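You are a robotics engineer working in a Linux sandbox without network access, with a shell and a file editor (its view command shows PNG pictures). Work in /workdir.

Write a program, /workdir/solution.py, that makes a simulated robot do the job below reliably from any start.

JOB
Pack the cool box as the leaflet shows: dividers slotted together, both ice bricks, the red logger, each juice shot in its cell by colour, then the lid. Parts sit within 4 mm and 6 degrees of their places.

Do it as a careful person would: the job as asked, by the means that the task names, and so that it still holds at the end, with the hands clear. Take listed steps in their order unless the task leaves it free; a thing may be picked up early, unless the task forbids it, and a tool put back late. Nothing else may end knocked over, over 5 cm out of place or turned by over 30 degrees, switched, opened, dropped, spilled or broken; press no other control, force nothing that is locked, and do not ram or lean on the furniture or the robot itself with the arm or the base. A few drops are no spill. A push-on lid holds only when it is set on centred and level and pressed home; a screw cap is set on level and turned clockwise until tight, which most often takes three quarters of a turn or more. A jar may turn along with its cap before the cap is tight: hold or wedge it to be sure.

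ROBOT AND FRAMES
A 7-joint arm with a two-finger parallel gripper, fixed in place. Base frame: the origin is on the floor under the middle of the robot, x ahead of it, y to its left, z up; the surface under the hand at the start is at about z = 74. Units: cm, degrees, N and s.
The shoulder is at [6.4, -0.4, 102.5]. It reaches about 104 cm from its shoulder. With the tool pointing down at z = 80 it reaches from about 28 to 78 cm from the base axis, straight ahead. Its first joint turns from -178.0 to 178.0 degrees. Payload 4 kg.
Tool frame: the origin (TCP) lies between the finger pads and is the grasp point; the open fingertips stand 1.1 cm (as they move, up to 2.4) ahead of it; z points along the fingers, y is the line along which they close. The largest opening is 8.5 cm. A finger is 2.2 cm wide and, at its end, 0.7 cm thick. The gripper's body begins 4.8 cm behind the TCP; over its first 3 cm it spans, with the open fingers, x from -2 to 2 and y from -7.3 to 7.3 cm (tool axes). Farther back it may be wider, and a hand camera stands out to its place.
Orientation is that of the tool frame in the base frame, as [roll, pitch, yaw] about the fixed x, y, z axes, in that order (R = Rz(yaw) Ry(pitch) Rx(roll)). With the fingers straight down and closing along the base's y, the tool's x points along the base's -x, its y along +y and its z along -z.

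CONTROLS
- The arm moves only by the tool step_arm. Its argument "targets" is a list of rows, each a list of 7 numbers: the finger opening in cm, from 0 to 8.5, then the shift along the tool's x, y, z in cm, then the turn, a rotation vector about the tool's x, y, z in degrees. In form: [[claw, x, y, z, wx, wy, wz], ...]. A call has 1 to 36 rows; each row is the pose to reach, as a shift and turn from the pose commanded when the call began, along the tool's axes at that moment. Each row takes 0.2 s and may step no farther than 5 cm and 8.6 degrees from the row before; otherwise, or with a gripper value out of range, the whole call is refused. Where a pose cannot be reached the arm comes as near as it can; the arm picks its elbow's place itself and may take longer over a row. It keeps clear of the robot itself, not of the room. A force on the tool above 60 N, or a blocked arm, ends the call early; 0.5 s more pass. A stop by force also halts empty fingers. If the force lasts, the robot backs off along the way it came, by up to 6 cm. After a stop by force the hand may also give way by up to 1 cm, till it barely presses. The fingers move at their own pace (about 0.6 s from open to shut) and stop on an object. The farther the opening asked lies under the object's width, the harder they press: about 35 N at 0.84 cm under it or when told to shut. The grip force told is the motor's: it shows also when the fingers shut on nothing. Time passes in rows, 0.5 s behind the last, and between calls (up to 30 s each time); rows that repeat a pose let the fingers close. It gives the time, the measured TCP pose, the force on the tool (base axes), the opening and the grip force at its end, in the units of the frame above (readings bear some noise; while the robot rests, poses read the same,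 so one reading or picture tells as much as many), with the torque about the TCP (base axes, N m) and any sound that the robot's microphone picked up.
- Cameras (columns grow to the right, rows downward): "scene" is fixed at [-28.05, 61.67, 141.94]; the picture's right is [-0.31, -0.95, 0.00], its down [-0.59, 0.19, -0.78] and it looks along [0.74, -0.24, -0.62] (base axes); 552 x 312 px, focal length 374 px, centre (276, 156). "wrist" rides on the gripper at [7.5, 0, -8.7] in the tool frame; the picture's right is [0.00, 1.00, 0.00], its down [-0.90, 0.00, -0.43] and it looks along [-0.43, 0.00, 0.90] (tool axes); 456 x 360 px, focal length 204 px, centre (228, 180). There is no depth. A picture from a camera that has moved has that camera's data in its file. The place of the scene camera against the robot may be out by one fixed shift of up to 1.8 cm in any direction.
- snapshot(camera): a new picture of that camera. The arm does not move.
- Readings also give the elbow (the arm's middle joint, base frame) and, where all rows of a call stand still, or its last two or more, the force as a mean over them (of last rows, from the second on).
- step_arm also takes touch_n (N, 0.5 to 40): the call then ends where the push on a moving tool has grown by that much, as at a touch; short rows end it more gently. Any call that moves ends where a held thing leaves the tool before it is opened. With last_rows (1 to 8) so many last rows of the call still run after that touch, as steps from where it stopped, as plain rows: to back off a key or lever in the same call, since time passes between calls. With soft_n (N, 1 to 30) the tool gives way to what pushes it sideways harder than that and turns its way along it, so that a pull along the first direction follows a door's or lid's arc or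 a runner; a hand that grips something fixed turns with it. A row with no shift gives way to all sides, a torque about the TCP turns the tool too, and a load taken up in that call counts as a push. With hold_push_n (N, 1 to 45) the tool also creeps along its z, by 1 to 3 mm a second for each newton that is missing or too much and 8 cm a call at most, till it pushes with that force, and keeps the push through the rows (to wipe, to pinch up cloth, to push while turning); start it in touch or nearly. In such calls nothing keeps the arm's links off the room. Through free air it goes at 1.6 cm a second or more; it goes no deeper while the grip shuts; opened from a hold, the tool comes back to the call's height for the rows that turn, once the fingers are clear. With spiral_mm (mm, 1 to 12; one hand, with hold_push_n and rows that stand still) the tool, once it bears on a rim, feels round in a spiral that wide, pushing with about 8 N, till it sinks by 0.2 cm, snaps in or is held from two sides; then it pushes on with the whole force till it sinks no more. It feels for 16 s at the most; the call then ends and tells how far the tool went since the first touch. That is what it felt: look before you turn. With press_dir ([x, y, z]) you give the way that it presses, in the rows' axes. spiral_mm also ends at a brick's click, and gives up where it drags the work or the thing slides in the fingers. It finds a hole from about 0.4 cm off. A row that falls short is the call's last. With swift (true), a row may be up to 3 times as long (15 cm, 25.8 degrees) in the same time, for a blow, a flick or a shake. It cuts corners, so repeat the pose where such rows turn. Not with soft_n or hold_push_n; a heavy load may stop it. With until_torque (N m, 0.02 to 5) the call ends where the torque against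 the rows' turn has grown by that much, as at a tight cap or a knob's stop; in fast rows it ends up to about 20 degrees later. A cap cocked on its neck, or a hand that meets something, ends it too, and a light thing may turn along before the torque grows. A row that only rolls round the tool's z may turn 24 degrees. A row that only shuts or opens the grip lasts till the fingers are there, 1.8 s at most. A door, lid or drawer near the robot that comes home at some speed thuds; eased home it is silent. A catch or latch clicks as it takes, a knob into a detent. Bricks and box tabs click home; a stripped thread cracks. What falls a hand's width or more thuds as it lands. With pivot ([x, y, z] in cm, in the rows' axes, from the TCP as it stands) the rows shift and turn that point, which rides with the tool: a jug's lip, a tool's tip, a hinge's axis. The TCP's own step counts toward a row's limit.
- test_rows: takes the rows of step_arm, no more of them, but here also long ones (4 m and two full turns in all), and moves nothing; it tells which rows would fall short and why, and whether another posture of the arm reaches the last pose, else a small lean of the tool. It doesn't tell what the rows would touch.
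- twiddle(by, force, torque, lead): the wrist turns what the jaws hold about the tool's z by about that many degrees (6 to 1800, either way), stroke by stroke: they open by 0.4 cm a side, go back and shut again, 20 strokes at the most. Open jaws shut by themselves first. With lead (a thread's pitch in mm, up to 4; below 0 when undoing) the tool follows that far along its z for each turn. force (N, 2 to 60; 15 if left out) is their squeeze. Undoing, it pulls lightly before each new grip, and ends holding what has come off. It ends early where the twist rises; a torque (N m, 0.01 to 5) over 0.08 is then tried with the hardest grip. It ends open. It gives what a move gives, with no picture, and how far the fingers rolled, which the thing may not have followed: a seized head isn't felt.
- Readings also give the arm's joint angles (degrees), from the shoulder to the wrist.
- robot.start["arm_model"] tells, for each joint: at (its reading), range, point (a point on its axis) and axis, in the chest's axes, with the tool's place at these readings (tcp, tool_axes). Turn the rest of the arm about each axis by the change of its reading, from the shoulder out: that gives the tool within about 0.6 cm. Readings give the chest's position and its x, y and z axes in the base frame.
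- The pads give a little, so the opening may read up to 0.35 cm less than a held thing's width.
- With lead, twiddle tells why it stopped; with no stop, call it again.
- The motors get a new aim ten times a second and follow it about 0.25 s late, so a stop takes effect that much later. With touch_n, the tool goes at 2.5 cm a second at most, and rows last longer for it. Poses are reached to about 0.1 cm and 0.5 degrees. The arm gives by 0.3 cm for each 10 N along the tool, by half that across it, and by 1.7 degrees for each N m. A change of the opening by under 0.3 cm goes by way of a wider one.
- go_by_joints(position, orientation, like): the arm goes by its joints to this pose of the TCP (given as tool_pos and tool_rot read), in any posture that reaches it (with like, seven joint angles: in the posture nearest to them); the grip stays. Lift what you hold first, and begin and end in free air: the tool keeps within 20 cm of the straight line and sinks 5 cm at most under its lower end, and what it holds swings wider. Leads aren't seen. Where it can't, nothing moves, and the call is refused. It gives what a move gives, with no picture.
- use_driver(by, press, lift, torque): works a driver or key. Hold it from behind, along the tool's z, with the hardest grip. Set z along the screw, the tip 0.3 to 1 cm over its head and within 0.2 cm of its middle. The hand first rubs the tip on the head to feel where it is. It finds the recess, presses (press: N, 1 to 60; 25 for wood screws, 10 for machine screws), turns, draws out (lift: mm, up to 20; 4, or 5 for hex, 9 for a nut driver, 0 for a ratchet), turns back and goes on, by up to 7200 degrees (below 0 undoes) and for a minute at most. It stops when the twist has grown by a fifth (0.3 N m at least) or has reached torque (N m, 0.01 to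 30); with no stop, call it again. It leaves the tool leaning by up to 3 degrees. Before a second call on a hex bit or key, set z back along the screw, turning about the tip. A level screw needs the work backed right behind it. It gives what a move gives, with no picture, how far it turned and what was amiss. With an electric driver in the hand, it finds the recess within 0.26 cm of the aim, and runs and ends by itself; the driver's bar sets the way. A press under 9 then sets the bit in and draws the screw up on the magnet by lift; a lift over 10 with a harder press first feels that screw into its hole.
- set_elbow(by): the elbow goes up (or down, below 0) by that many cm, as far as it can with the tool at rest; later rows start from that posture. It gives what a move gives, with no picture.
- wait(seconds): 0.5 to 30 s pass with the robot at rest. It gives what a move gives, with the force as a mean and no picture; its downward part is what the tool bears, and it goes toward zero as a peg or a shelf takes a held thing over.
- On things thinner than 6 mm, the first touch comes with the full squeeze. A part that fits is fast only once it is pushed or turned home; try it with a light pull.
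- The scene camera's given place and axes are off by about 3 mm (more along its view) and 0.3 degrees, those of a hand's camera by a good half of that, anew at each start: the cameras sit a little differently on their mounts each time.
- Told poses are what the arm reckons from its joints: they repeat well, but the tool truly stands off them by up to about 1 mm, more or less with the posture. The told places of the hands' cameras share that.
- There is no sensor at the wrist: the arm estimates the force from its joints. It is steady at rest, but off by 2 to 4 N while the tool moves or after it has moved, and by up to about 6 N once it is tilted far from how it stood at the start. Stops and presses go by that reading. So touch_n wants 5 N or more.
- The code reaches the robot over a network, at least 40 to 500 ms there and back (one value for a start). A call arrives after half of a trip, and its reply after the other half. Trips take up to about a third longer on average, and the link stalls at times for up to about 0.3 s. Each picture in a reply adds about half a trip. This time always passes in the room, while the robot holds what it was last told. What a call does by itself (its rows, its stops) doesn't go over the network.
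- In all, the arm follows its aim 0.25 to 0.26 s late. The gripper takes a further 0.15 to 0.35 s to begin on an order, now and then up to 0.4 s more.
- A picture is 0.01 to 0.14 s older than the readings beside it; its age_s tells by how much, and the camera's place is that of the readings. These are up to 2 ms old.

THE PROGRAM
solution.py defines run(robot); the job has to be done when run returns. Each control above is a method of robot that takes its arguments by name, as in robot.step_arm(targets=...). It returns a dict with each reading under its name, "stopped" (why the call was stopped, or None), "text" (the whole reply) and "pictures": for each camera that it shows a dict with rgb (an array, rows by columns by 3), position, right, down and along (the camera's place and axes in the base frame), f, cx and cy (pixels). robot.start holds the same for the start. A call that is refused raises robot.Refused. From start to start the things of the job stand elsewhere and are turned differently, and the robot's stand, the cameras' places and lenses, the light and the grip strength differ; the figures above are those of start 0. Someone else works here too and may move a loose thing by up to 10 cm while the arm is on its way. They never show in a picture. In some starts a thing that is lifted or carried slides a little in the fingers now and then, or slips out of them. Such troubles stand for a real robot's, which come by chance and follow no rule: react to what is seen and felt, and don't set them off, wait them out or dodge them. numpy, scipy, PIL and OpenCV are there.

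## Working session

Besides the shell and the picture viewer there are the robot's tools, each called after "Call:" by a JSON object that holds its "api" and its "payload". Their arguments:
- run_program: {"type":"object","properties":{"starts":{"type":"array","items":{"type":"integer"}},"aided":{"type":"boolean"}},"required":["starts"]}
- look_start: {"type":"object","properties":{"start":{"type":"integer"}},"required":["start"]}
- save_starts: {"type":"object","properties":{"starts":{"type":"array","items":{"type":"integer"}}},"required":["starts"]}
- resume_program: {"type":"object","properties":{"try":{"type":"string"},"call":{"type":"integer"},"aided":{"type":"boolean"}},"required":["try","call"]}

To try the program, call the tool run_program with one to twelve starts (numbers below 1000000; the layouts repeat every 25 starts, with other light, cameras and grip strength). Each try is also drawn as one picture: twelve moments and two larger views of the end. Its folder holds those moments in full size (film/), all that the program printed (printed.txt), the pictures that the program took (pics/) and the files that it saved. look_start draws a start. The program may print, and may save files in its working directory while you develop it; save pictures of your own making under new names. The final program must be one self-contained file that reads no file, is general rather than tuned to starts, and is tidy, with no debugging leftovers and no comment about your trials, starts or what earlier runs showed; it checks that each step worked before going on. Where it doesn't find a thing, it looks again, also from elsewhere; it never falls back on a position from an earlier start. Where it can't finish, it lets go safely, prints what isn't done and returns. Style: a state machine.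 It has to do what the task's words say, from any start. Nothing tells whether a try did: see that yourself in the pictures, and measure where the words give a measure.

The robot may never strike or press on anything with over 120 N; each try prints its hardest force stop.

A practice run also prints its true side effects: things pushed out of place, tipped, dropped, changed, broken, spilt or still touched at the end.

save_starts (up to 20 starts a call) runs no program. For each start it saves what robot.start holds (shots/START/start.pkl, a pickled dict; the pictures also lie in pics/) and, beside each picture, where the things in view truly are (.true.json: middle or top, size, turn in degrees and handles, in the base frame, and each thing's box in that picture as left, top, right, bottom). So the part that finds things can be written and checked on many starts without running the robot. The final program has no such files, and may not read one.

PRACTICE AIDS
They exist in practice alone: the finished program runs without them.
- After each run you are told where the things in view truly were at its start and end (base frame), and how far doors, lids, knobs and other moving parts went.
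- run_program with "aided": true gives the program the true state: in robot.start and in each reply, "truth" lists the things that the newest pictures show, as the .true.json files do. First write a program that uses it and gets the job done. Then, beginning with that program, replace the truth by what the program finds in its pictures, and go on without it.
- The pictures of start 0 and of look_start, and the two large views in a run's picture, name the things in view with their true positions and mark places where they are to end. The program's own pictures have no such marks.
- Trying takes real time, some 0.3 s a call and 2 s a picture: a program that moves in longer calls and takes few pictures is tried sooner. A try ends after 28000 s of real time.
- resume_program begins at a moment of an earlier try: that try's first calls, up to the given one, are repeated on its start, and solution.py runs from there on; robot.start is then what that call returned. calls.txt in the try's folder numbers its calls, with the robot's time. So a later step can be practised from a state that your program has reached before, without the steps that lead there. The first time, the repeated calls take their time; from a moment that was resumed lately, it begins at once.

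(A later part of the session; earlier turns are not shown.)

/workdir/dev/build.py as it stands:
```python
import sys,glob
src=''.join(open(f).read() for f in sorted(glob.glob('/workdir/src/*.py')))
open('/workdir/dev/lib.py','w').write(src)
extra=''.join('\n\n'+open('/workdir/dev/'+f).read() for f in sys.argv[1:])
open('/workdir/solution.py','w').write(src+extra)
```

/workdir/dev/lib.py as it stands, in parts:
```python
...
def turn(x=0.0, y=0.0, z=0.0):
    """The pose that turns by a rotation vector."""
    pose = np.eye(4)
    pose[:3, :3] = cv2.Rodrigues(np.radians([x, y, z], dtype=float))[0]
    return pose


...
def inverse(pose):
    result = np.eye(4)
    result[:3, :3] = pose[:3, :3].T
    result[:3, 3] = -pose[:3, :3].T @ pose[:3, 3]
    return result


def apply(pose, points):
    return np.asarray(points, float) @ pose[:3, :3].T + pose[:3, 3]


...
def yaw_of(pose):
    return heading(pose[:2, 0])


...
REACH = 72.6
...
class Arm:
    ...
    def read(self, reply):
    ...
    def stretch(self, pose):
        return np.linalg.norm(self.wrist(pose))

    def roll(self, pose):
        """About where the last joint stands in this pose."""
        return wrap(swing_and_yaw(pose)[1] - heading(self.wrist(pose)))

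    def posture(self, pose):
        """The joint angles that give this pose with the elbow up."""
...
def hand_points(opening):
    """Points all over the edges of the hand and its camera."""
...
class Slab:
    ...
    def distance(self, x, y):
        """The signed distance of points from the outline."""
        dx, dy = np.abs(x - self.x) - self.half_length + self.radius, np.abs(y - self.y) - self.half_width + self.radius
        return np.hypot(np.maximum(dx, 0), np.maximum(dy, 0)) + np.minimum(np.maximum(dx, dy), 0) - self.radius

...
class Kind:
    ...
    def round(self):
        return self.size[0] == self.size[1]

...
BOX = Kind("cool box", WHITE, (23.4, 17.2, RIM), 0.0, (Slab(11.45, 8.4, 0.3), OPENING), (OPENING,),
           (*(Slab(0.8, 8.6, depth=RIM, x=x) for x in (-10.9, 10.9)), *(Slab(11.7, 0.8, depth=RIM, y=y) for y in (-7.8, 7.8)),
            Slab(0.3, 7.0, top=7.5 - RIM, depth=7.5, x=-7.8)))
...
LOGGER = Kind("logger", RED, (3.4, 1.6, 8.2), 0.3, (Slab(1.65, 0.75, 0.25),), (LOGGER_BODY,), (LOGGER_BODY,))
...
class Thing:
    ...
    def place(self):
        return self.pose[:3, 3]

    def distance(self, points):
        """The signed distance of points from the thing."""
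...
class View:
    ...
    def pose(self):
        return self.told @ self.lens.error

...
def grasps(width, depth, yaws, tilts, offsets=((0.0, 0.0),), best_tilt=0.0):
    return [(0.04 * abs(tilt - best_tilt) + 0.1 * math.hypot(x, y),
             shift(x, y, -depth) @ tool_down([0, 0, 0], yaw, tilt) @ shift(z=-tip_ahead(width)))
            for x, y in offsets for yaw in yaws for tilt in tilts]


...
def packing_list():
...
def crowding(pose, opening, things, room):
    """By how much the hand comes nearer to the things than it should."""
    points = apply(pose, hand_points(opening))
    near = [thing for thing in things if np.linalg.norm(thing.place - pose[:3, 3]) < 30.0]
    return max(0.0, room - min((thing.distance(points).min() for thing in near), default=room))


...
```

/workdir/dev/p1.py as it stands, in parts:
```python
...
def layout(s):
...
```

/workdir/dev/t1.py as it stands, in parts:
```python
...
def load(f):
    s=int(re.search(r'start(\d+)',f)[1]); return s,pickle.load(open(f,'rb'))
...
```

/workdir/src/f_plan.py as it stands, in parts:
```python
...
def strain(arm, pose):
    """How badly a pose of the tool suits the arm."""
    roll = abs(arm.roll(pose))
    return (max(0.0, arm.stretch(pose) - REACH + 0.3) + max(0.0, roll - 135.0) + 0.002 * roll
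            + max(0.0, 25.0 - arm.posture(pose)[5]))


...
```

```bash
cd /workdir/dev && cat > p2.py <<'EOF'
from p1 import *
np.set_printoptions(precision=2)
st=packing_list()[6]
for s in range(25):
    a,T,leaf=layout(s); box=[t for t in T if t.kind is BOX][0]; L=[t for t in T if t.kind is LOGGER][0]; rel=inverse(box.pose)@L.pose
    d=box.distance(apply(L.pose,LOGGER.corners)).min()
    if d>6: continue
    print(s,rel[:3,3],round(yaw_of(rel)),'gap',round(d,2))
    for op,dep in((4.8,1.5),(4.2,1.5),(4.2,1.1)):
      out=[]
      for psi in(90,-90):
        for ti in (-10,0,10,20):
            G=grasps(3.4,dep,(psi,),(ti,),((0,-.6),))[0][1]; D=box.pose@st.place@G
            if crowding(D,4.1,[box],.1)>0: continue
            out+=[f"{psi}/{ti}: "+' '.join(f"{box.distance(apply(L.pose@turn(z=y)@G,hand_points(op))).min():.1f}({a.roll(L.pose@turn(z=y)@G):.0f},{a.roll(D):.0f})" for y in(0,180))]
      print('   ',op,dep,' | '.join(out))
EOF
python3 p2.py
```

```text
3 [-17.59  12.02  -3.2 ] 107 gap 5.23
    4.8 1.5 90/0: 2.4(174,171) 3.5(-6,171) | 90/10: 1.6(174,172) 4.3(-7,172) | 90/20: 0.6(175,173) 4.6(-8,173) | -90/-10: 1.6(-6,-8) 4.3(173,-8) | -90/0: 2.4(-6,-9) 3.5(174,-9)
    4.2 1.5 90/0: 2.6(174,171) 3.6(-6,171) | 90/10: 1.7(174,172) 4.4(-7,172) | 90/20: 0.7(175,173) 4.7(-8,173) | -90/-10: 1.7(-6,-8) 4.4(173,-8) | -90/0: 2.6(-6,-9) 3.6(174,-9)
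    4.2 1.1 90/0: 2.6(174,171) 3.6(-6,171) | 90/10: 1.8(174,172) 4.4(-7,172) | 90/20: 0.9(175,173) 4.7(-8,173) | -90/-10: 1.8(-6,-8) 4.4(173,-8) | -90/0: 2.6(-6,-9) 3.6(174,-9)
5 [  6.45 -13.69  -3.2 ] 27 gap 3.75
    4.8 1.5 90/0: 2.0(-72,5) 1.1(110,5) | 90/10: 2.9(-78,6) 0.4(115,6) | 90/20: 3.3(-84,6) -0.3(120,6) | -90/-10: 2.9(102,-174) 0.4(-65,-174) | -90/0: 2.0(108,-175) 1.1(-70,-175)
    4.2 1.5 90/0: 2.1(-72,5) 1.1(110,5) | 90/10: 2.9(-78,6) 0.3(115,6) | 90/20: 3.4(-84,6) -0.3(120,6) | -90/-10: 2.9(102,-174) 0.3(-65,-174) | -90/0: 2.1(108,-175) 1.1(-70,-175)
    4.2 1.1 90/0: 2.2(-72,5) 1.2(110,5) | 90/10: 3.0(-78,6) 0.4(115,6) | 90/20: 3.4(-84,6) -0.3(120,6) | -90/-10: 3.0(102,-174) 0.4(-65,-174) | -90/0: 2.2(108,-175) 1.2(-70,-175)
7 [-15.98   7.65  -3.2 ] 135 gap 2.68
    4.8 1.5 90/0: -0.3(-135,-171) 0.3(46,-171) | 90/10: -0.8(-140,-172) 0.8(52,-172) | 90/20: -0.8(-144,-173) 1.4(59,-173) | -90/-10: -0.8(40,8) 0.8(-128,8) | -90/0: -0.3(45,9) 0.3(-134,9)
    4.2 1.5 90/0: -0.3(-135,-171) 0.2(46,-171) | 90/10: -0.6(-140,-172) 0.8(52,-172) | 90/20: -0.6(-144,-173) 1.4(59,-173) | -90/-10: -0.6(40,8) 0.8(-128,8) | -90/0: -0.3(45,9) 0.2(-134,9)
    4.2 1.1 90/0: -0.1(-135,-171) 0.5(46,-171) | 90/10: -0.5(-140,-172) 1.0(52,-172) | 90/20: -0.6(-144,-173) 1.5(59,-173) | -90/-10: -0.5(40,8) 1.0(-128,8) | -90/0: -0.1(45,9) 0.5(-134,9)
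9 [-17.2   12.47  -3.2 ] 46 gap 5.88
    4.8 1.5 90/0: 4.3(130,-174) 5.5(-52,-174) | 90/10: 3.4(134,-174) 6.3(-57,-174) | 90/20: 2.2(138,-175) 6.4(-63,-175) | -90/-10: 3.4(-46,6) 6.3(123,6) | -90/0: 4.3(-50,6) 5.5(128,6)
    4.2 1.5 90/0: 4.3(130,-174) 5.4(-52,-174) | 90/10: 3.4(134,-174) 6.2(-57,-174) | 90/20: 2.2(138,-175) 6.3(-63,-175) | -90/-10: 3.4(-46,6) 6.2(123,6) | -90/0: 4.3(-50,6) 5.4(128,6)
    4.2 1.1 90/0: 4.3(130,-174) 5.4(-52,-174) | 90/10: 3.5(134,-174) 6.2(-57,-174) | 90/20: 2.4(138,-175) 6.3(-63,-175) | -90/-10: 3.5(-46,6) 6.2(123,6) | -90/0: 4.3(-50,6) 5.4(128,6)
12 [-15.63   9.97  -3.2 ] -59 gap 2.56
    4.8 1.5 90/0: 0.8(22,-176) -0.3(-158,-176) | 90/10: 1.4(26,-176) -0.6(-161,-176) | 90/20: 2.0(30,-177) -0.8(-163,-177) | -90/-10: 1.4(-154,4) -0.6(19,4) | -90/0: 0.8(-158,4) -0.3(22,4)
    4.2 1.5 90/0: 0.7(22,-176) -0.1(-158,-176) | 90/10: 1.4(26,-176) -0.6(-161,-176) | 90/20: 2.1(30,-177) -0.8(-163,-177) | -90/-10: 1.4(-154,4) -0.6(19,4) | -90/0: 0.7(-158,4) -0.1(22,4)
    4.2 1.1 90/0: 0.8(22,-176) 0.1(-158,-176) | 90/10: 1.5(26,-176) -0.5(-161,-176) | 90/20: 2.1(30,-177) -0.6(-163,-177) | -90/-10: 1.5(-154,4) -0.5(19,4) | -90/0: 0.8(-158,4) 0.1(22,4)
13 [-17.66   9.17  -3.2 ] -15 gap 4.27
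    4.8 1.5 90/0: 0.8(74,-172) 0.8(-107,-172) | 90/10: 1.1(81,-173) 0.8(-113,-173) | 90/20: 1.3(87,-174) 0.9(-118,-174) | -90/-10: 1.1(-99,7) 0.8(67,7) | -90/0: 0.8(-106,8) 0.8(73,8)
    4.2 1.5 90/0: 0.9(74,-172) 0.9(-107,-172) | 90/10: 1.2(81,-173) 0.9(-113,-173) | 90/20: 1.4(87,-174) 0.9(-118,-174) | -90/-10: 1.2(-99,7) 0.9(67,7) | -90/0: 0.9(-106,8) 0.9(73,8)
    4.2 1.1 90/0: 1.0(74,-172) 1.0(-107,-172) | 90/10: 1.3(81,-173) 1.0(-113,-173) | 90/20: 1.5(87,-174) 1.1(-118,-174) | -90/-10: 1.3(-99,7) 1.0(67,7) | -90/0: 1.0(-106,8) 1.0(73,8)
14 [-18.37   5.34  -3.2 ] 36 gap 4.99
    4.8 1.5 90/0: 1.3(124,-178) 1.9(-57,-178) | 90/10: 0.7(128,-178) 2.5(-63,-178) | 90/20: 0.0(133,-178) 3.2(-69,-178) | -90/-10: 0.7(-52,2) 2.5(117,2) | -90/0: 1.3(-56,2) 1.9(123,2)
    4.2 1.5 90/0: 1.4(124,-178) 2.1(-57,-178) | 90/10: 0.8(128,-178) 2.7(-63,-178) | 90/20: 0.3(133,-178) 3.2(-69,-178) | -90/-10: 0.8(-52,2) 2.7(117,2) | -90/0: 1.4(-56,2) 2.1(123,2)
    4.2 1.1 90/0: 1.5(124,-178) 2.2(-57,-178) | 90/10: 1.0(128,-178) 2.7(-63,-178) | 90/20: 0.4(133,-178) 3.3(-69,-178) | -90/-10: 1.0(-52,2) 2.7(117,2) | -90/0: 1.5(-56,2) 2.2(123,2)
16 [-17.15   6.49  -3.2 ] 145 gap 3.77
    4.8 1.5 90/0: 0.3(-142,172) 0.9(39,172) | 90/10: -0.1(-146,172) 1.4(43,172) | 90/20: -0.5(-149,173) 1.8(48,173) | -90/-10: -0.1(34,-8) 1.4(-137,-8) | -90/0: 0.3(38,-8) 0.9(-141,-8)
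    4.2 1.5 90/0: 0.2(-142,172) 0.9(39,172) | 90/10: -0.2(-146,172) 1.4(43,172) | 90/20: -0.6(-149,173) 1.9(48,173) | -90/-10: -0.2(34,-8) 1.4(-137,-8) | -90/0: 0.2(38,-8) 0.9(-141,-8)
    4.2 1.1 90/0: 0.5(-142,172) 1.0(39,172) | 90/10: 0.1(-146,172) 1.5(43,172) | 90/20: -0.3(-149,173) 2.0(48,173) | -90/-10: 0.1(34,-8) 1.5(-137,-8) | -90/0: 0.5(38,-8) 1.0(-141,-8)
17 [-16.     7.51  -3.2 ] 35 gap 2.62
    4.8 1.5 90/0: -0.2(142,-159) 0.4(-39,-159) | 90/10: -0.8(145,-161) 1.1(-43,-161) | 90/20: -0.8(148,-162) 1.6(-48,-162) | -90/-10: -0.8(-35,19) 1.1(137,19) | -90/0: -0.2(-38,21) 0.4(141,21)
    4.2 1.5 90/0: -0.3(142,-159) 0.7(-39,-159) | 90/10: -0.6(145,-161) 1.2(-43,-161) | 90/20: -0.8(148,-162) 1.7(-48,-162) | -90/-10: -0.6(-35,19) 1.2(137,19) | -90/0: -0.3(-38,21) 0.7(141,21)
    4.2 1.1 90/0: -0.3(142,-159) 0.7(-39,-159) | 90/10: -0.6(145,-161) 1.3(-43,-161) | 90/20: -0.7(148,-162) 1.7(-48,-162) | -90/-10: -0.6(-35,19) 1.3(137,19) | -90/0: -0.3(-38,21) 0.7(141,21)
19 [-14.62  14.94  -3.2 ] -85 gap 5.24
    4.8 1.5 90/0: 2.1(-1,-169) 1.3(179,-169) | 90/10: 2.9(-1,-170) 1.2(179,-170) | 90/20: 3.6(-2,-171) 1.1(179,-171) | -90/-10: 2.9(179,10) 1.2(-1,10) | -90/0: 2.1(179,11) 1.3(-1,11)
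    4.2 1.5 90/0: 2.2(-1,-169) 1.6(179,-169) | 90/10: 2.9(-1,-170) 1.4(179,-170) | 90/20: 3.7(-2,-171) 1.3(179,-171) | -90/-10: 2.9(179,10) 1.4(-1,10) | -90/0: 2.2(179,11) 1.6(-1,11)
    4.2 1.1 90/0: 2.3(-1,-169) 1.7(179,-169) | 90/10: 3.0(-1,-170) 1.6(179,-170) | 90/20: 3.7(-2,-171) 1.4(179,-171) | -90/-10: 3.0(179,10) 1.6(-1,10) | -90/0: 2.3(179,11) 1.7(-1,11)
20 [-19.16   5.2   -3.2 ] 159 gap 5.72
    4.8 1.5 90/0: 1.8(-120,178) 2.2(61,178) | 90/10: 1.4(-125,178) 2.5(67,178) | 90/20: 0.9(-130,178) 2.9(73,178) | -90/-10: 1.4(55,-2) 2.5(-113,-2) | -90/0: 1.8(60,-2) 2.2(-119,-2)
    4.2 1.5 90/0: 2.0(-120,178) 2.4(61,178) | 90/10: 1.6(-125,178) 2.8(67,178) | 90/20: 1.1(-130,178) 3.1(73,178) | -90/-10: 1.6(55,-2) 2.8(-113,-2) | -90/0: 2.0(60,-2) 2.4(-119,-2)
    4.2 1.1 90/0: 2.1(-120,178) 2.5(61,178) | 90/10: 1.7(-125,178) 2.9(67,178) | 90/20: 1.2(-130,178) 3.2(73,178) | -90/-10: 1.7(55,-2) 2.9(-113,-2) | -90/0: 2.1(60,-2) 2.5(-119,-2)
22 [ 11.56 -15.13  -3.2 ] 81 gap 4.81
    4.8 1.5 90/0: 1.2(-33,-5) 1.1(148,-5) | 90/10: 1.7(-37,-5) 0.8(151,-5) | 90/20: 2.3(-41,-6) 0.5(154,-6) | -90/-10: 1.7(143,175) 0.8(-29,175) | -90/0: 1.2(147,175) 1.1(-32,175)
    4.2 1.5 90/0: 1.4(-33,-5) 1.2(148,-5) | 90/10: 1.8(-37,-5) 1.0(151,-5) | 90/20: 2.3(-41,-6) 0.6(154,-6) | -90/-10: 1.8(143,175) 1.0(-29,175) | -90/0: 1.4(147,175) 1.2(-32,175)
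    4.2 1.1 90/0: 1.5(-33,-5) 1.3(148,-5) | 90/10: 1.8(-37,-5) 1.2(151,-5) | 90/20: 2.4(-41,-6) 0.8(154,-6) | -90/-10: 1.8(143,175) 1.2(-29,175) | -90/0: 1.5(147,175) 1.3(-32,175)
24 [-15.75   2.7   -3.2 ] 128 gap 2.54
    4.8 1.5 90/0: -0.3(-150,176) 0.4(31,176) | 90/10: -0.8(-154,177) 1.1(35,177) | 90/20: -0.7(-156,177) 1.7(40,177) | -90/-10: -0.8(26,-3) 1.1(-145,-3) | -90/0: -0.3(30,-4) 0.4(-149,-4)
    4.2 1.5 90/0: -0.3(-150,176) 0.4(31,176) | 90/10: -0.6(-154,177) 1.1(35,177) | 90/20: -0.8(-156,177) 1.7(40,177) | -90/-10: -0.6(26,-3) 1.1(-145,-3) | -90/0: -0.3(30,-4) 0.4(-149,-4)
    4.2 1.1 90/0: -0.1(-150,176) 0.6(31,176) | 90/10: -0.6(-154,177) 1.2(35,177) | 90/20: -0.8(-156,177) 1.8(40,177) | -90/-10: -0.6(26,-3) 1.2(-145,-3) | -90/0: -0.1(30,-4) 0.6(-149,-4)
```

```bash
cd /workdir && python3 - <<'EOF'
p='src/f_plan.py'; s=open(p).read()
s=s.replace('''    return (max(0.0, arm.stretch(pose) - REACH + 0.3) + max(0.0, roll - 135.0) + 0.002 * roll
            + max(0.0, 25.0 - arm.posture(pose)[5]))''','''    return (max(0.0, arm.stretch(pose) - REACH + 0.3) + np.interp(roll, (0, 130, 160, 180), (0.0, 0.3, 5.0, 40.0))
            + max(0.0, 25.0 - arm.posture(pose)[5]))''')
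open(p,'w').write(s)
EOF
python3 dev/build.py log.py; cd dev; python3 p1.py | grep -E 'roll|cr|pl'; python3 -c "
import pickle;print(pickle.load(open('../shots/0/start.pkl','rb'))['arm_model']['range'])"
```

```text
12 1.8 None log t5 0/0/0 roll-156,4
16 1.8 None sho t5 0/3/1 | log t10 0/0/0 roll-137,-8 | lid t25 4/0/0
17 1.8 None sho t10 0/5/3 | log t10 0/0/0 roll137,19
21 1.9 None sho t10 0/0/0 cr0.1
24 1.8 None log t10 0/0/0 roll-145,-3
[[-175.0, 175.0], [-126.0, 126.0], [-175.0, 175.0], [2.0, 145.0], [-175.0, 175.0], [-117.0, 117.0], [-175.0, 175.0]]
```

Call:
{"api": "run_program", "payload": {"starts": [12,14,4,10], "aided": true}}

```text
start 12: the program ran to its end; ended at 815 s after 437 calls; force stops 0; side effects: cool lid is still touched; picture: runs/017_start12/film.png
truly, at the start (base frame, cm): white cool box middle [48.4, 37.5, 79.7], turned 45.0 degrees; white foam lid middle [36.6, 59.5, 76.1], turned 149.0 degrees; long card divider middle [17.5, 50.7, 77.9], turned -34.0 degrees; short card divider middle [10.8, 50.9, 77.9], turned -34.0 degrees; short card divider middle [20.3, 44.6, 77.9], turned -34.0 degrees; short card divider middle [8.8, 47.9, 77.9], turned -34.0 degrees; red temperature logger middle [30.3, 33.5, 78.1], turned -14.0 degrees; blue ice brick middle [63.6, 20.9, 78.8], turned -45.0 degrees; blue ice brick middle [67.9, 25.2, 78.8], turned -45.0 degrees; orange juice shot middle [56.4, 17.7, 78.6], turned -45.0 degrees; green juice shot middle [48.6, 19.1, 78.6], turned -115.0 degrees; green juice shot middle [60.4, 13.7, 78.6], turned 29.0 degrees; orange juice shot middle [61.5, -4.6, 78.2], turned -120.0 degrees; purple juice shot middle [45.3, 7.4, 78.2], turned -154.0 degrees; orange juice shot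 middle [52.1, 1.5, 78.2], turned 29.0 degrees; orange juice shot middle [53.5, 24.4, 78.6], turned 131.0 degrees
truly, at the end (base frame, cm): white cool box middle [48.5, 37.6, 79.7], turned 45.0 degrees; white foam lid middle [48.6, 38.5, 102.9], turned 42.0 degrees; long card divider middle [49.4, 38.6, 78.7], turned -135.0 degrees; short card divider middle [52.5, 41.7, 78.7], turned 135.0 degrees; short card divider middle [46.3, 35.5, 78.7], turned 135.0 degrees; short card divider middle [49.5, 38.6, 78.7], turned 135.0 degrees; blue ice brick middle [53.6, 34.4, 80.0], turned -136.0 degrees; blue ice brick middle [45.4, 42.7, 80.0], turned 45.0 degrees; orange juice shot middle [49.2, 41.8, 79.8], turned -113.0 degrees; green juice shot middle [52.5, 38.5, 79.8], turned 154.0 degrees; green juice shot middle [49.4, 35.4, 79.8], turned -32.0 degrees; orange juice shot middle [46.4, 32.4, 79.8], turned -77.0 degrees; purple juice shot middle [43.2, 35.5, 79.8], turned -154.0 degrees; orange juice shot middle [55.6, 41.8, 79.8], turned 74.0 degrees; orange juice shot middle [46.2, 38.8, 79.8], turned 113.0 degrees; purple juice shot middle [52.5, 44.9, 79.8], turned 114.0 degrees
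Not done: lid
notes 13:moved2 15:catch 15:catch 15:catch 15:catch 15:catch 15:catch 15:catch 15:catch 15:catch 15:catch 15:catch 15:catch 15:catch 15:catch 15:INSERT>RETRY@436 | t 814.5 calls 437 real 635

start 14: the program ran to its end; ended at 818 s after 425 calls; force stops 0; side effects: none; picture: runs/017_start14/film.png
truly, at the start (base frame, cm): white cool box middle [58.4, 50.4, 79.7], turned 46.0 degrees; white foam lid middle [38.0, 67.6, 76.1], turned 152.0 degrees; long card divider middle [22.7, 57.7, 77.9], turned -41.0 degrees; short card divider middle [16.0, 58.7, 77.9], turned -41.0 degrees; short card divider middle [24.7, 51.3, 77.9], turned -41.0 degrees; red temperature logger middle [41.8, 40.9, 78.1], turned 82.0 degrees; blue ice brick middle [71.2, 27.8, 78.8], turned -44.0 degrees; blue ice brick middle [75.4, 32.1, 78.8], turned -44.0 degrees; orange juice shot middle [64.1, 24.4, 78.6], turned -44.0 degrees; green juice shot middle [45.7, 27.5, 78.2], turned 90.0 degrees; green juice shot middle [68.1, 20.5, 78.6], turned 30.0 degrees; orange juice shot middle [76.9, 9.9, 78.2], turned -134.0 degrees; purple juice shot middle [59.1, 19.2, 78.6], turned 104.0 degrees; orange juice shot middle [55.5, 13.6, 78.2], turned -130.0 degrees; orange juice shot middle [60.0, 28.3, 78.6], turned 178.0 degrees; purple juice shot middle [72.1, 16.6, 78.6], turned -145.0 degrees
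truly, at the end (base frame, cm): white cool box middle [58.6, 50.7, 79.7], turned 46.0 degrees; white foam lid middle [58.7, 50.6, 86.8], turned 46.0 degrees; grey cold tray middle [67.9, 24.3, 74.8], turned -44.0 degrees
The cool box is packed and shut.
notes 8:CARRY>RETRY@205 8:CARRY>RETRY@229 15:catch | t 817.9 calls 425 real 622

start 4: the program ran to its end; ended at 645 s after 371 calls; force stops 0; side effects: none; picture: runs/017_start4/film.png
truly, at the start (base frame, cm): white cool box middle [47.5, 49.1, 79.7], turned 144.0 degrees; white foam lid middle [29.9, 70.3, 76.1], turned -51.0 degrees; long card divider middle [17.7, 58.8, 77.9], turned -45.0 degrees; short card divider middle [11.2, 60.2, 77.9], turned -45.0 degrees; short card divider middle [19.2, 52.2, 77.9], turned -45.0 degrees; short card divider middle [8.6, 57.7, 77.9], turned -45.0 degrees; red temperature logger middle [27.6, 44.3, 78.1], turned -58.0 degrees; blue ice brick middle [63.6, 28.0, 78.8], turned -45.0 degrees; blue ice brick middle [67.9, 32.2, 78.8], turned -45.0 degrees; orange juice shot middle [56.4, 24.7, 78.6], turned -45.0 degrees; green juice shot middle [47.4, 23.6, 78.6], turned -8.0 degrees; green juice shot middle [59.5, 19.8, 78.6], turned -122.0 degrees; orange juice shot middle [54.4, 6.5, 78.2], turned -69.0 degrees; purple juice shot middle [39.6, 26.7, 78.2], turned -100.0 degrees; orange juice shot middle [55.3, 15.7, 78.6], turned 140.0 degrees; orange juice shot middle [52.5, 28.7, 78.6], turned 177.0 degrees
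truly, at the end (base frame, cm): white cool box middle [47.7, 49.5, 79.7], turned 144.0 degrees; white foam lid middle [47.7, 49.6, 86.8], turned 144.0 degrees; cool box leaflet middle [71.7, 71.2, 87.3], turned -37.0 degrees; grey cold tray middle [60.2, 24.6, 74.8], turned -45.0 degrees
The cool box is packed and shut.
notes 13:moved2 | t 645.5 calls 371 real 534

start 10: the program ran to its end; ended at 672 s after 381 calls; force stops 0; side effects: none; picture: runs/017_start10/film.png
truly, at the start (base frame, cm): white cool box middle [57.7, 50.0, 79.7], turned 35.0 degrees; white foam lid middle [45.7, 75.1, 76.1], turned 117.0 degrees; long card divider middle [28.3, 60.1, 77.9], turned -48.0 degrees; short card divider middle [21.8, 62.0, 77.9], turned -48.0 degrees; short card divider middle [29.4, 53.5, 77.9], turned -48.0 degrees; short card divider middle [19.1, 59.6, 77.9], turned -48.0 degrees; red temperature logger middle [40.5, 39.2, 78.1], turned -55.0 degrees; blue ice brick middle [74.2, 31.5, 78.8], turned -45.0 degrees; blue ice brick middle [78.5, 35.8, 78.8], turned -45.0 degrees; orange juice shot middle [67.0, 28.3, 78.6], turned -45.0 degrees; green juice shot middle [48.1, 34.5, 78.2], turned -59.0 degrees; green juice shot middle [71.0, 24.3, 78.6], turned 29.0 degrees; orange juice shot middle [71.2, 14.9, 78.6], turned -160.0 degrees; purple juice shot middle [54.6, 19.8, 78.2], turned -121.0 degrees; orange juice shot middle [61.2, 13.5, 78.2], turned -164.0 degrees; orange juice shot middle [63.1, 32.2, 78.6], turned 177.0 degrees
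truly, at the end (base frame, cm): white cool box middle [57.6, 50.4, 79.7], turned 36.0 degrees; white foam lid middle [57.6, 50.4, 86.8], turned 36.0 degrees; grey cold tray middle [70.9, 28.1, 74.8], turned -45.0 degrees
The cool box is packed and shut.
notes 2:catch | t 671.5 calls 381 real 534
```

```bash
cd /workdir && sed -n '/^CHOOSE 15/,$p' runs/017_start12/log.txt | cut -c1-150 | head -40; echo; sed -n '/^CHOOSE 8/,/^CHOOSE 9/p' runs/017_start14/log.txt | cut -c1-170 | grep -v 'search \(ice\|long\|short\|lid\|green\|purple\)'
```

```text
CHOOSE 15 lid call 356 t 696.5
LOCATE 15 lid call 356 t 696.5
      search lid 0.77[36.59 59.51]
AIM 15 lid call 358 t 699.8
      fit lid 0.99 d[ 0.05 -0.05  0.07][-0.   0.  -0.2] err[ 0.06 -0.06  0.12] yaw0.4 tilt0.0/0
      fit lid 0.98 d[-0.02 -0.    0.  ][-0.    0.   -0.04] err[ 0.05 -0.06  0.12] yaw0.4 tilt0.0/0
PICK 15 lid call 361 t 709.1
    width 2.41 tilt 10 roll 92 lean 0.0
CARRY 15 lid call 365 t 719.3
ALIGN 15 lid call 366 t 725.0
      fit lid 1.00 d[-0.07  0.03  0.06][-0.08  0.14 -0.12] err[-0.01 -0.    0.05] yaw-0.3 tilt0.9/1
      fit lid 1.00 d[-0.07  0.03  0.06][-0.09  0.14 -0.13] err[-0.01  0.    0.05] yaw-0.3 tilt0.9/1
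    held err[-0.01  0.    0.05] yaw-0.3 tilt0.9/1 w 2.41
INSERT 15 lid call 367 t 725.0
    call 370 stopped in row 5: the force on the tool changed by as much as was asked; the commanded pos [-0.2 -0.2  2.3] 2.41 
    extra 370 {'stopped in row 5': "the force on the tool changed by as much as was asked; the commanded pose now lies on the row's line, as far along
    left 2.98 [-2.1 -0.4  0.5] lean 0.2
ALIGN 15 lid call 371 t 731.2
      fit lid 1.00 d[ 0.   -0.02 -0.01][0.17 0.12 0.1 ] err[-0.    0.01  0.07] yaw-0.2 tilt0.2/0
      fit lid 1.00 d[ 0.   -0.02 -0.01][0.18 0.12 0.1 ] err[-0.    0.01  0.07] yaw-0.2 tilt0.2/0
    held err[-0.    0.01  0.07] yaw-0.2 tilt0.2/0 w 2.41
INSERT 15 lid call 372 t 731.2
    call 375 stopped in row 5: the force on the tool changed by as much as was asked; the commanded pos [-2.1 -2.8  1.6] 2.41 
    extra 375 {'stopped in row 5': "the force on the tool changed by as much as was asked; the commanded pose now lies on the row's line, as far along
    left 2.99 [-0.6  0.1  0.2] lean 0.2
ALIGN 15 lid call 376 t 737.5
      fit lid 1.00 d[ 0.   -0.01  0.  ][0.11 0.08 0.05] err[0.01 0.   0.1 ] yaw-0.2 tilt0.3/0
      fit lid 1.00 d[ 0.   -0.01  0.  ][0.13 0.07 0.05] err[0.01 0.   0.1 ] yaw-0.2 tilt0.3/0
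    held err[0.01 0.   0.1 ] yaw-0.2 tilt0.3/0 w 2.41
INSERT 15 lid call 377 t 737.5
    call 380 stopped in row 5: the force on the tool changed by as much as was asked; the commanded pos [-2.   0.   1.6] 2.41 
    extra 380 {'stopped in row 5': "the force on the tool changed by as much as was asked; the commanded pose now lies on the row's line, as far along
    left 3.01 [-1.6  0.5 -0.3] lean 0.3
ALIGN 15 lid call 381 t 743.7
      fit lid 1.00 d[ 0.04  0.01 -0.02][ 0.03 -0.21  0.03] err[-0.01  0.05  0.09] yaw-0.2 tilt0.1/0
      fit lid 1.00 d[ 0.04  0.01 -0.02][ 0.03 -0.21  0.03] err[-0.01  0.05  0.09] yaw-0.2 tilt0.1/0
    held err[-0.01  0.05  0.09] yaw-0.2 tilt0.1/0 w 2.41
INSERT 15 lid call 382 t 743.7
    call 385 stopped in row 5: the force on the tool changed by as much as was asked; the commanded pos [ 0.1 -1.6  0.6] 2.41 
    extra 385 {'stopped in row 5': "the force on the tool changed by as much as was asked; the commanded pose now lies on the row's line, as far along

CHOOSE 8 orange juice shot call 195 t 393.8
LOCATE 8 orange juice shot call 195 t 393.8
      search orange ju 0.87[55.73 13.9 ] 0.85[64.21 24.46] 0.81[60.05 28.3 ] 0.41[74.61 12.3 ]
AIM 8 orange juice shot call 197 t 396.6
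      fit orange ju 0.70 d[0.22 0.   0.88][ 0.  -0.   5.2] err[ 0.34 -0.03  0.73] yaw0.0 tilt0.0/0
      fit orange ju 0.88 d[-0.02  0.02 -0.  ][-0. -0. -0.] err[ 0.32 -0.01  0.73] yaw0.0 tilt0.0/0
PICK 8 orange juice shot call 200 t 400.4
    width 2.72 tilt 10 roll 14 lean 0.1
CARRY 8 orange juice shot call 204 t 408.4
    call 205 stopped in row 10: the held thing left the tool; the commanded pose is now the measured on [-3.1  2.2 -0.3] 0.0 
    extra 205 {'stopped in row 10': 'the held thing left the tool; the commanded pose is now the measured one'}
RETRY 8 orange juice shot call 205 t 411.2
SURVEY 8 orange juice shot call 205 t 411.2
      search cool box 0.75[58.4  50.26]
      fit cool box 1.00 d[ 0.38  0.1  -0.  ][-0.   0.  -0.9] err[ 0.06 -0.06 -0.  ] yaw0.4 tilt0.0/0
      search orange ju 0.86[63.59 24.6 ] 0.84[60.34 28.35] 0.84[76.84  9.85] 0.84[55.59 13.6 ]
CHOOSE 8 orange juice shot call 219 t 434.9
LOCATE 8 orange juice shot call 219 t 434.9
      search orange ju 0.85[63.59 24.6 ] 0.84[55.59 13.88] 0.82[60.07 28.28] 0.41[74.47 12.44]
AIM 8 orange juice shot call 221 t 442.1
      fit orange ju 0.66 d[0.19 0.03 0.88][ 0.   -0.   -4.62] err[ 0.33 -0.07  0.73] yaw0.0 tilt0.0/0
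      fit orange ju 0.79 d[-0.03 -0.01 -0.  ][ 0. -0.  0.] err[ 0.31 -0.08  0.73] yaw0.0 tilt0.0/0
PICK 8 orange juice shot call 224 t 446.1
    width 2.72 tilt 10 roll 19 lean 0.1
CARRY 8 orange juice shot call 228 t 453.4
    call 229 stopped in row 8: the held thing left the tool; the commanded pose is now the measured one [-2.6 -0.6 -0.6] 0.0 
    extra 229 {'stopped in row 8': 'the held thing left the tool; the commanded pose is now the measured one'}
RETRY 8 orange juice shot call 229 t 455.7
SURVEY 8 orange juice shot call 229 t 455.7
      search cool box 0.74[58.4  50.26]
      fit cool box 1.00 d[ 0.39  0.09 -0.  ][-0.    0.   -0.89] err[ 0.07 -0.07 -0.  ] yaw0.5 tilt0.0/0
      search orange ju 0.87[63.35 24.61] 0.84[60.35 28.36] 0.84[76.85  9.86] 0.84[55.6  13.61]
CHOOSE 8 orange juice shot call 243 t 480.0
LOCATE 8 orange juice shot call 243 t 480.0
      search orange ju 0.85[63.35 24.45] 0.83[60.15 28.29] 0.74[55.51 14.05] 0.42[74.55 12.29]
AIM 8 orange juice shot call 245 t 487.2
      fit orange ju 0.68 d[0.32 0.08 0.96][ 0.   -0.    8.63] err[ 0.37 -0.12  0.81] yaw0.0 tilt0.0/0
      fit orange ju 0.71 d[-0.03  0.01 -0.  ][-0. -0.  0.] err[ 0.34 -0.11  0.81] yaw0.0 tilt0.0/0
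PICK 8 orange juice shot call 248 t 491.3
    width 2.76 tilt 10 roll 33 lean 0.1
CARRY 8 orange juice shot call 252 t 499.4
ALIGN 8 orange juice shot call 253 t 504.2
      fit cool box 1.00 d[-0.02  0.03  0.  ][-0.    0.    0.04] err[ 0.05 -0.04 -0.  ] yaw0.5 tilt0.0/0
    held err[0.34 0.02 0.8 ] yaw0.0 tilt0.1/0 w 2.76
INSERT 8 orange juice shot call 254 t 504.2
    call 258 stopped in row 22: the force on the tool changed by as much as was asked; the commanded po [-2.6  0.4  0.4] 2.76 
    extra 258 {'stopped in row 22': "the force on the tool changed by as much as was asked; the commanded pose now lies on the row's line, as far along as the tool got"}
    left 0.82 [-2.6  0.4  0.4] lean 0.1
RELEASE 8 orange juice shot call 258 t 515.3
CHECK 8 orange juice shot call 260 t 518.3
      fit cool box 1.00 d[ 0.04 -0.02 -0.  ][-0.    0.   -0.04] err[ 0.09 -0.06 -0.  ] yaw0.5 tilt0.0/0
    placed err[ 0.36 -0.03  0.05] yaw0.0 tilt0.0/0
CHOOSE 9 orange juice shot call 265 t 523.8
```

```bash
cd /workdir && for s in 12 14 4 10; do echo == $s; grep -E '^(CHOOSE|    (held|left|placed|width))' runs/017_start$s/log.txt | awk '/^CHOOSE/{printf "\n%s %s", $2,$3; next}{$1=$1; sub(/err/,""); printf " | %s",$0}' | sed -E 's/width/w/; s/ +/ /g; s/\[ /[/g; s/left (\S+) \[[^]]*\]/left \1/g' | cut -c1-215; echo; done | head -90
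```

```text
== 12

0 long | w 0.27 tilt 10 roll 76 lean 0.0 | held [0.07 0.02 -0.03] yaw0.0 tilt0.2/0 w 0.27 | left 0.02 lean 0.1 | placed [0.03 -0. 0. ] yaw0.0 tilt0.0/0
1 short | w 0.27 tilt 0 roll 58 lean 0.1 | held [0.02 -0.11 -0.02] yaw0.1 tilt0.2/0 w 0.27 | left 0.03 lean 0.2 | placed [0.03 -0. 0. ] yaw0.0 tilt0.0/0
2 short | w 0.27 tilt 0 roll 60 lean 0.2 | held [0.05 -0.12 0.02] yaw-0.1 tilt0.3/0 w 0.27 | left 0.04 lean 0.3 | placed [-0.01 -0. 0. ] yaw0.0 tilt0.0/0
3 short | w 0.27 tilt 0 roll 72 lean 0.1 | held [0.08 -0.13 0.07] yaw-0.2 tilt0.2/0 w 0.27 | left 0.11 lean 0.2 | placed [-0.01 -0.07 0. ] yaw0.0 tilt0.0/0
4 ice | w 1.67 tilt 0 roll 23 lean 0.1 | held [0.07 0.05 -0. ] yaw-0.4 tilt0.9/1 w 1.67 | left 0.03 lean 0.1 | placed [-0.04 0.01 0. ] yaw0.0 tilt0.0/0
5 ice | w 1.67 tilt 0 roll 25 lean 0.1 | held [-0.02 -0.05 0.03] yaw0.2 tilt0.4/0 w 1.67 | left 0.00 lean 0.1 | placed [-0.04 -0.01 0. ] yaw1.0 tilt0.0/0
6 logger | w 3.4 tilt 5 roll -156 lean 0.0 | held [-0.05 -0.01 -0.19] yaw-0.2 tilt1.5/0 w 3.4 | left 0.03 lean 0.2 | placed [0.16 -0.07 0. ] yaw0.0 tilt0.0/0
7 purple | w 2.75 tilt 10 roll 39 lean 0.1 | held [0.11 -0.03 -0.08] yaw0.0 tilt0.1/0 w 2.75 | left -0.04 lean 0.1 | placed [0.07 -0.01 0.05] yaw0.0 tilt0.0/0
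8 orange | w 2.75 tilt 10 roll -60 lean 0.0 | held [0.07 -0.22 0.47] yaw0.0 tilt0.0/0 w 2.75 | left 0.45 lean 0.1 | placed [-0.03 -0.15 0.05] yaw0.0 tilt0.0/0
9 orange | w 2.75 tilt 10 roll 4 lean 0.1 | held [0.05 -0.25 0.75] yaw0.0 tilt0.0/1 w 2.75 | left 0.70 lean 0.1 | placed [0.08 -0.15 0.05] yaw0.0 tilt0.0/0
10 purple | w 2.75 tilt 10 roll 2 lean 0.2 | held [13.16 0.16 10.79] yaw0.0 tilt0.1/0 w 2.75 | left 0.03 lean 0.1 | placed [13.27 -0.01 0.05] yaw0.0 tilt0.0/0
11 orange | w 2.72 tilt 10 roll 4 lean 0.1 | held [0.01 0.01 -0.18] yaw0.0 tilt0.3/0 w 2.72 | left -0.03 lean 0.4 | placed [-0.07 -0.13 0.05] yaw0.0 tilt0.0/0
12 green | w 2.72 tilt 10 roll 2 lean 0.3 | held [0.06 -0.02 0.02] yaw0.0 tilt0.1/0 w 2.72 | left 0.03 lean 0.1 | placed [0.04 -0.06 0.05] yaw0.0 tilt0.0/0
13 green | w 2.75 tilt 10 roll 24 lean 0.1 | held [0.08 -0. -0.03] yaw0.0 tilt0.1/1 w 2.75 | left -0.00 lean 0.2 | placed [0.08 0.01 0.05] yaw0.0 tilt0.0/0
14 orange | w 2.72 tilt 10 roll -2 lean 0.0 | held [0.01 -0.02 0.02] yaw0.0 tilt0.2/0 w 2.72 | left 0.03 lean 0.2 | placed [-0.09 -0.2 0.05] yaw0.0 tilt0.0/0
15 lid | w 2.41 tilt 10 roll 92 lean 0.0 | held [-0.01 0. 0.05] yaw-0.3 tilt0.9/1 w 2.41 | left 2.98 lean 0.2 | held [-0. 0.01 0.07] yaw-0.2 tilt0.2/0 w 2.41 | left 2.99 lean 0.2 | held [0.01 0. 0.1 ] yaw-0.2 tilt0.

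== 14

0 long | w 0.28 tilt 10 roll 70 lean 0.0 | held [0.1 -0.05 0.01] yaw-0.4 tilt0.2/0 w 0.28 | left -0.00 lean 0.3 | placed [-0.04 0.09 0. ] yaw-1.0 tilt0.0/0
1 short | w 0.28 tilt 0 roll 57 lean 0.1 | held [0.02 -0. 0.09] yaw-0.5 tilt7.6/8 w 0.28 | left 0.73 lean 4.5 | placed [-0.11 0.02 0. ] yaw0.0 tilt0.0/0
2 short | w 0.28 tilt 0 roll 55 lean 0.1 | held [-0.04 -0.02 0.18] yaw0.3 tilt13.8/14 w 0.28 | left 1.79 lean 11.7 | placed [0.06 -0.11 0. ] yaw-4.0 tilt0.0/0
3 short | w 0.28 tilt 0 roll 67 lean 0.0 | held [-0. -0. 0.] yaw-0.5 tilt1.3/1 w 0.28 | left 0.10 lean 0.3 | placed [-0.08 0.09 0. ] yaw-1.0 tilt0.0/0
4 ice | w 1.68 tilt 15 roll 24 lean 0.0 | held [0. -0.06 -0.02] yaw0.3 tilt8.1/8 w 1.68 | left 0.33 lean 4.1 | placed [0.32 0.04 0. ] yaw0.0 tilt0.0/0
5 ice | w 1.68 tilt 15 roll 26 lean 0.0 | held [0.04 -0.08 0.04] yaw-0.4 tilt8.3/8 w 1.68 | left 0.54 lean 4.3 | placed [0.34 0.01 0. ] yaw0.0 tilt0.0/0
6 logger | w 3.4 tilt 5 roll -54 lean 0.3 | held [0.08 -0.02 -0.01] yaw0.6 tilt1.0/0 w 3.4 | left -0.02 lean 0.2 | placed [0.02 0.05 0. ] yaw0.0 tilt0.0/0
7 purple | w 2.76 tilt 10 roll 1 lean 0.3 | held [17.35 24.21 11.98] yaw0.0 tilt0.2/0 w 2.76 | left 0.01 lean 0.2 | placed [16.87 24.49 1.25] yaw0.0 tilt0.0/0
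8 orange | w 2.72 tilt 10 roll 14 lean 0.1
8 orange | w 2.72 tilt 10 roll 19 lean 0.1
8 orange | w 2.76 tilt 10 roll 33 lean 0.1 | held [0.34 0.02 0.8 ] yaw0.0 tilt0.1/0 w 2.76 | left 0.82 lean 0.1 | placed [0.36 -0.03 0.05] yaw0.0 tilt0.0/0
9 orange | w 2.72 tilt 15 roll 9 lean 0.0 | held [0.22 -0.01 0.24] yaw0.0 tilt0.2/0 w 2.72 | left 0.20 lean 0.2 | placed [0.04 0.05 0.05] yaw0.0 tilt0.0/0
10 purple | w 2.72 tilt 20 roll 31 lean 0.0 | held [0.09 0.05 0.17] yaw0.0 tilt0.1/0 w 2.72 | left 0.22 lean 0.2 | placed [0.08 -0.02 0.05] yaw0.0 tilt0.0/0
11 orange | w 2.72 tilt 10 roll 9 lean 0.1 | held [0.29 -0.05 0.67] yaw0.0 tilt0.1/0 w 2.72 | left 0.73 lean 0.1 | placed [0.12 0.06 0.05] yaw0.0 tilt0.0/0
12 green | w 2.72 tilt 10 roll -4 lean 0.2 | held [0.13 -0.02 -0. ] yaw0.0 tilt0.1/1 w 2.72 | left 0.02 lean 0.1 | placed [-0.05 0.21 0.05] yaw0.0 tilt0.0/0
13 green | w 2.72 tilt 15 roll 32 lean 0.0 | held [0.14 -0.05 0.11] yaw0.0 tilt0.0/0 w 2.72 | left 0.04 lean 0.0 | placed [-0.02 0.07 0.05] yaw0.0 tilt0.0/0
14 orange | w 2.72 tilt 25 roll 58 lean 0.1 | held [0.1 0.03 0.21] yaw0.0 tilt0.1/0 w 2.72 | left 0.24 lean 0.2 | placed [0.02 0.01 0.05] yaw0.0 tilt0.0/0
15 lid | w 2.48 tilt 10 roll 92 lean 4.3 | held [-0.1 0.14 0.11] yaw-0.4 tilt2.3/4 w 2.48 | left 2.91 lean 0.2 | held [0. 0.08 0.04] yaw0.5 tilt0.6/0 w 2.44 | left 0.28 lean 0.3 | placed [0. 0.14 0. ] yaw0.0 tilt0.0
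16 call

== 4

0 long | w 0.28 tilt 10 roll 61 lean 0.0 | held [0.18 0.06 0.62] yaw-0.4 tilt0.5/1 w 0.28 | left 0.61 lean 0.4 | placed [-0.06 0. 0. ] yaw0.0 tilt0.0/0
1 short | w 0.28 tilt 0 roll 48 lean 0.2 | held [0.09 0.01 -0.02] yaw0.1 tilt0.2/0 w 0.28 | left 0.59 lean 0.3 | placed [-0.06 0. 0. ] yaw-0.0 tilt0.0/0
2 short | w 0.28 tilt 0 roll 46 lean 0.1 | held [0.05 0.03 -0.17] yaw-0.0 tilt0.2/0 w 0.28 | left 0.01 lean 0.2 | placed [0.01 0.11 0. ] yaw-0.0 tilt0.0/0
3 short | w 0.28 tilt 0 roll 57 lean 0.1 | held [0.02 -0.08 0.07] yaw0.2 tilt0.2/0 w 0.28 | left 0.08 lean 0.2 | placed [0.11 0.07 0. ] yaw-0.0 tilt0.0/0
4 ice | w 1.68 tilt 0 roll 17 lean 0.2 | held [0.05 -0.02 0.02] yaw-0.0 tilt0.2/0 w 1.68 | left 0.01 lean 0.1 | placed [0.01 -0. 0. ] yaw0.0 tilt0.0/0
5 ice | w 1.68 tilt 5 roll 20 lean 0.0 | held [0.05 0. -0.12] yaw-0.0 tilt0.8/0 w 1.68 | left -0.04 lean 0.3 | placed [0.09 0.04 0. ] yaw0.0 tilt0.0/0
6 logger | w 3.4 tilt 5 roll -35 lean 0.0 | held [-0.19 0.06 0.35] yaw0.3 tilt1.6/1 w 3.4 | left 0.37 lean 0.1 | placed [0.06 -0.02 0. ] yaw-0.0 tilt0.0/0
7 purple | w 2.76 tilt 10 roll 2 lean 0.0 | held [1.77 -20.83 12.37] yaw0.0 tilt0.0/0 w 2.72 | left -0.07 lean 0.0 | placed [1.49 -20.88 1.65] yaw0.0 tilt0.0/0
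8 orange | w 2.72 tilt 10 roll 11 lean 0.1 | held [0.03 -0.19 0.63] yaw0.0 tilt0.3/0 w 2.72 | left 0.62 lean 0.2 | placed [0.03 -0.18 0.05] yaw0.0 tilt0.0/0
9 orange | w 2.76 tilt 10 roll 17 lean 0.0 | held [-0.02 -0.21 0.58] yaw0.0 tilt0.2/1 w 2.76 | left 0.59 lean 0.2 | placed [-0.2 -0.17 0.05] yaw0.0 tilt0.0/0
10 purple | w 2.72 tilt 10 roll 7 lean 0.0 | held [0.07 0.02 -0.1 ] yaw0.0 tilt0.1/0 w 2.72 | left -0.05 lean 0.1 | placed [-0.06 -0.07 0.05] yaw0.0 tilt0.0/0
11 orange | w 2.72 tilt 10 roll -3 lean 0.1 | held [-0.01 0.07 0.23] yaw0.0 tilt0.1/0 w 2.72 | left 0.18 lean 0.1 | placed [0.08 0.05 0.05] yaw0.0 tilt0.0/0
12 green | w 2.76 tilt 10 roll -6 lean 0.1 | held [0.01 -0.1 -0.06] yaw0.0 tilt0.1/0 w 2.72 | left -0.02 lean 0.1 | placed [0.12 -0.04 0.05] yaw0.0 tilt0.0/0
13 green | w 2.72 tilt 10 roll 0 lean 0.1 | held [-0.01 -0.01 -0.07] yaw0.0 tilt0.3/0 w 2.72 | left 0.01 lean 0.3 | placed [-0.11 -0.04 0.05] yaw0.0 tilt0.0/0
14 orange | w 2.76 tilt 10 roll -12 lean 0.0 | held [0.4 0.03 0.71] yaw0.0 tilt0.2/0 w 2.76 | left 0.76 lean 0.2 | placed [0.34 0.17 0.05] yaw0.0 tilt0.0/0
15 lid | w 2.39 tilt 10 roll 63 lean 0.2 | held [-0.02 0.07 0.05] yaw-0.2 tilt0.2/0 w 2.39 | left 0.04 lean 0.2 | placed [-0.06 0.08 0. ] yaw0.0 tilt0.0/0
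16 call

== 10

0 long | w 0.27 tilt 10 roll 67 lean 0.2 | held [0.02 0.01 0.05] yaw0.5 tilt0.2/0 w 0.27 | left 0.03 lean 0.1 | placed [-0. 0.06 0. ] yaw0.0 tilt0.0/0
1 short | w 0.27 tilt 10 roll 62 lean 0.1 | held [-0.19 -0.16 1.4 ] yaw0.5 tilt4.8/6 w 0.27 | left 1.38 lean 1.6 | placed [0.08 0.02 0. ] yaw0.0 tilt0.0/0
2 short | w 0.27 tilt 10 roll 61 lean 0.4 | held [-0.34 -0.2 1.42] yaw-0.5 tilt11.5/12 w 0.27 | left 10.72 lean 11.3 | held [-0.08 -0.17 1.48] yaw-0.6 tilt11.3/8 w 0.32 | left 1.51 lean 8.9 | placed [-0.09 0.09 0. ]
3 short | w 0.27 tilt 0 roll 68 lean 0.2 | held [-0.02 0.05 0.63] yaw0.4 tilt0.2/0 w 0.27 | left 0.59 lean 0.3 | placed [0.09 0.07 0. ] yaw0.0 tilt0.0/0
4 ice | w 1.68 tilt 20 roll 22 lean 0.1 | held [-0.02 0.02 -0.04] yaw0.2 tilt5.0/5 w 1.68 | left 0.12 lean 1.2 | placed [0.29 0.06 0. ] yaw0.0 tilt0.0/0
5 ice | w 1.68 tilt 10 roll 22 lean 0.2 | held [0.02 -0.06 -0.03] yaw0.4 tilt7.1/7 w 1.68 | left 0.20 lean 3.0 | placed [0.37 -0.01 0. ] yaw0.0 tilt0.0/0
6 logger | w 3.4 tilt 5 roll -14 lean 0.1 | held [-0.03 -0.05 -0.09] yaw0.1 tilt1.0/0 w 3.4 | left -0.04 lean 0.2 | placed [0.06 0.02 0. ] yaw0.0 tilt0.0/0
7 purple | w 2.75 tilt 10 roll -4 lean 0.2 | held [15.39 25.09 12.43] yaw0.0 tilt0.3/0 w 2.75 | left -0.02 lean 0.3 | placed [15.11 25.24 1.65] yaw0.0 tilt0.0/0
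8 orange | w 2.72 tilt 10 roll 12 lean 0.0 | held [0.23 -0.02 0.68] yaw0.0 tilt0.1/0 w 2.72 | left 0.70 lean 0.1 | placed [0.48 0.03 0.05] yaw0.0 tilt0.0/0
9 orange | w 2.75 tilt 15 roll 5 lean 0.0 | held [0.16 -0.01 0.62] yaw0.0 tilt0.2/0 w 2.75 | left 0.59 lean 0.2 | placed [0.39 0.04 0.05] yaw0.0 tilt0.0/0
10 purple | w 2.72 tilt 20 roll -47 lean 0.0 | held [0.1 -0.01 0.02] yaw0.0 tilt0.1/0 w 2.72 | left 0.01 lean 0.2 | placed [0.17 -0.05 0.05] yaw0.0 tilt0.0/0
11 orange | w 2.75 tilt 10 roll 1 lean 0.0 | held [0.14 -0.06 0.2 ] yaw0.0 tilt0.2/1 w 2.75 | left 0.15 lean 0.3 | placed [0.07 0.03 0.05] yaw0.0 tilt0.0/0
12 green | w 2.72 tilt 10 roll 1 lean 0.1 | held [0.27 -0. 0.66] yaw0.0 tilt0.1/0 w 2.72 | left 0.64 lean 0.1 | placed [0.27 0.01 0.05] yaw0.0 tilt0.0/0
13 green | w 2.69 tilt 15 roll 4 lean 0.1 | held [0.12 -0.06 0.06] yaw0.0 tilt0.2/0 w 2.69 | left 0.03 lean 0.2 | placed [0.04 -0. 0.05] yaw0.0 tilt0.0/0
14 orange | w 2.69 tilt 20 roll 2 lean 0.1 | held [0.24 0.05 0.86] yaw0.0 tilt0.1/0 w 2.69 | left 0.87 lean 0.1 | placed [0.22 0.11 0.05] yaw0.0 tilt0.0/0
15 lid | w 2.52 tilt 33 roll 69 lean 5.1 | held [0. 0.05 0.02] yaw-0.4 tilt3.0/3 w 2.48 | left 0.06 lean 0.1 | placed [0. 0. 0.] yaw0.0 tilt0.0/0
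16 call
```

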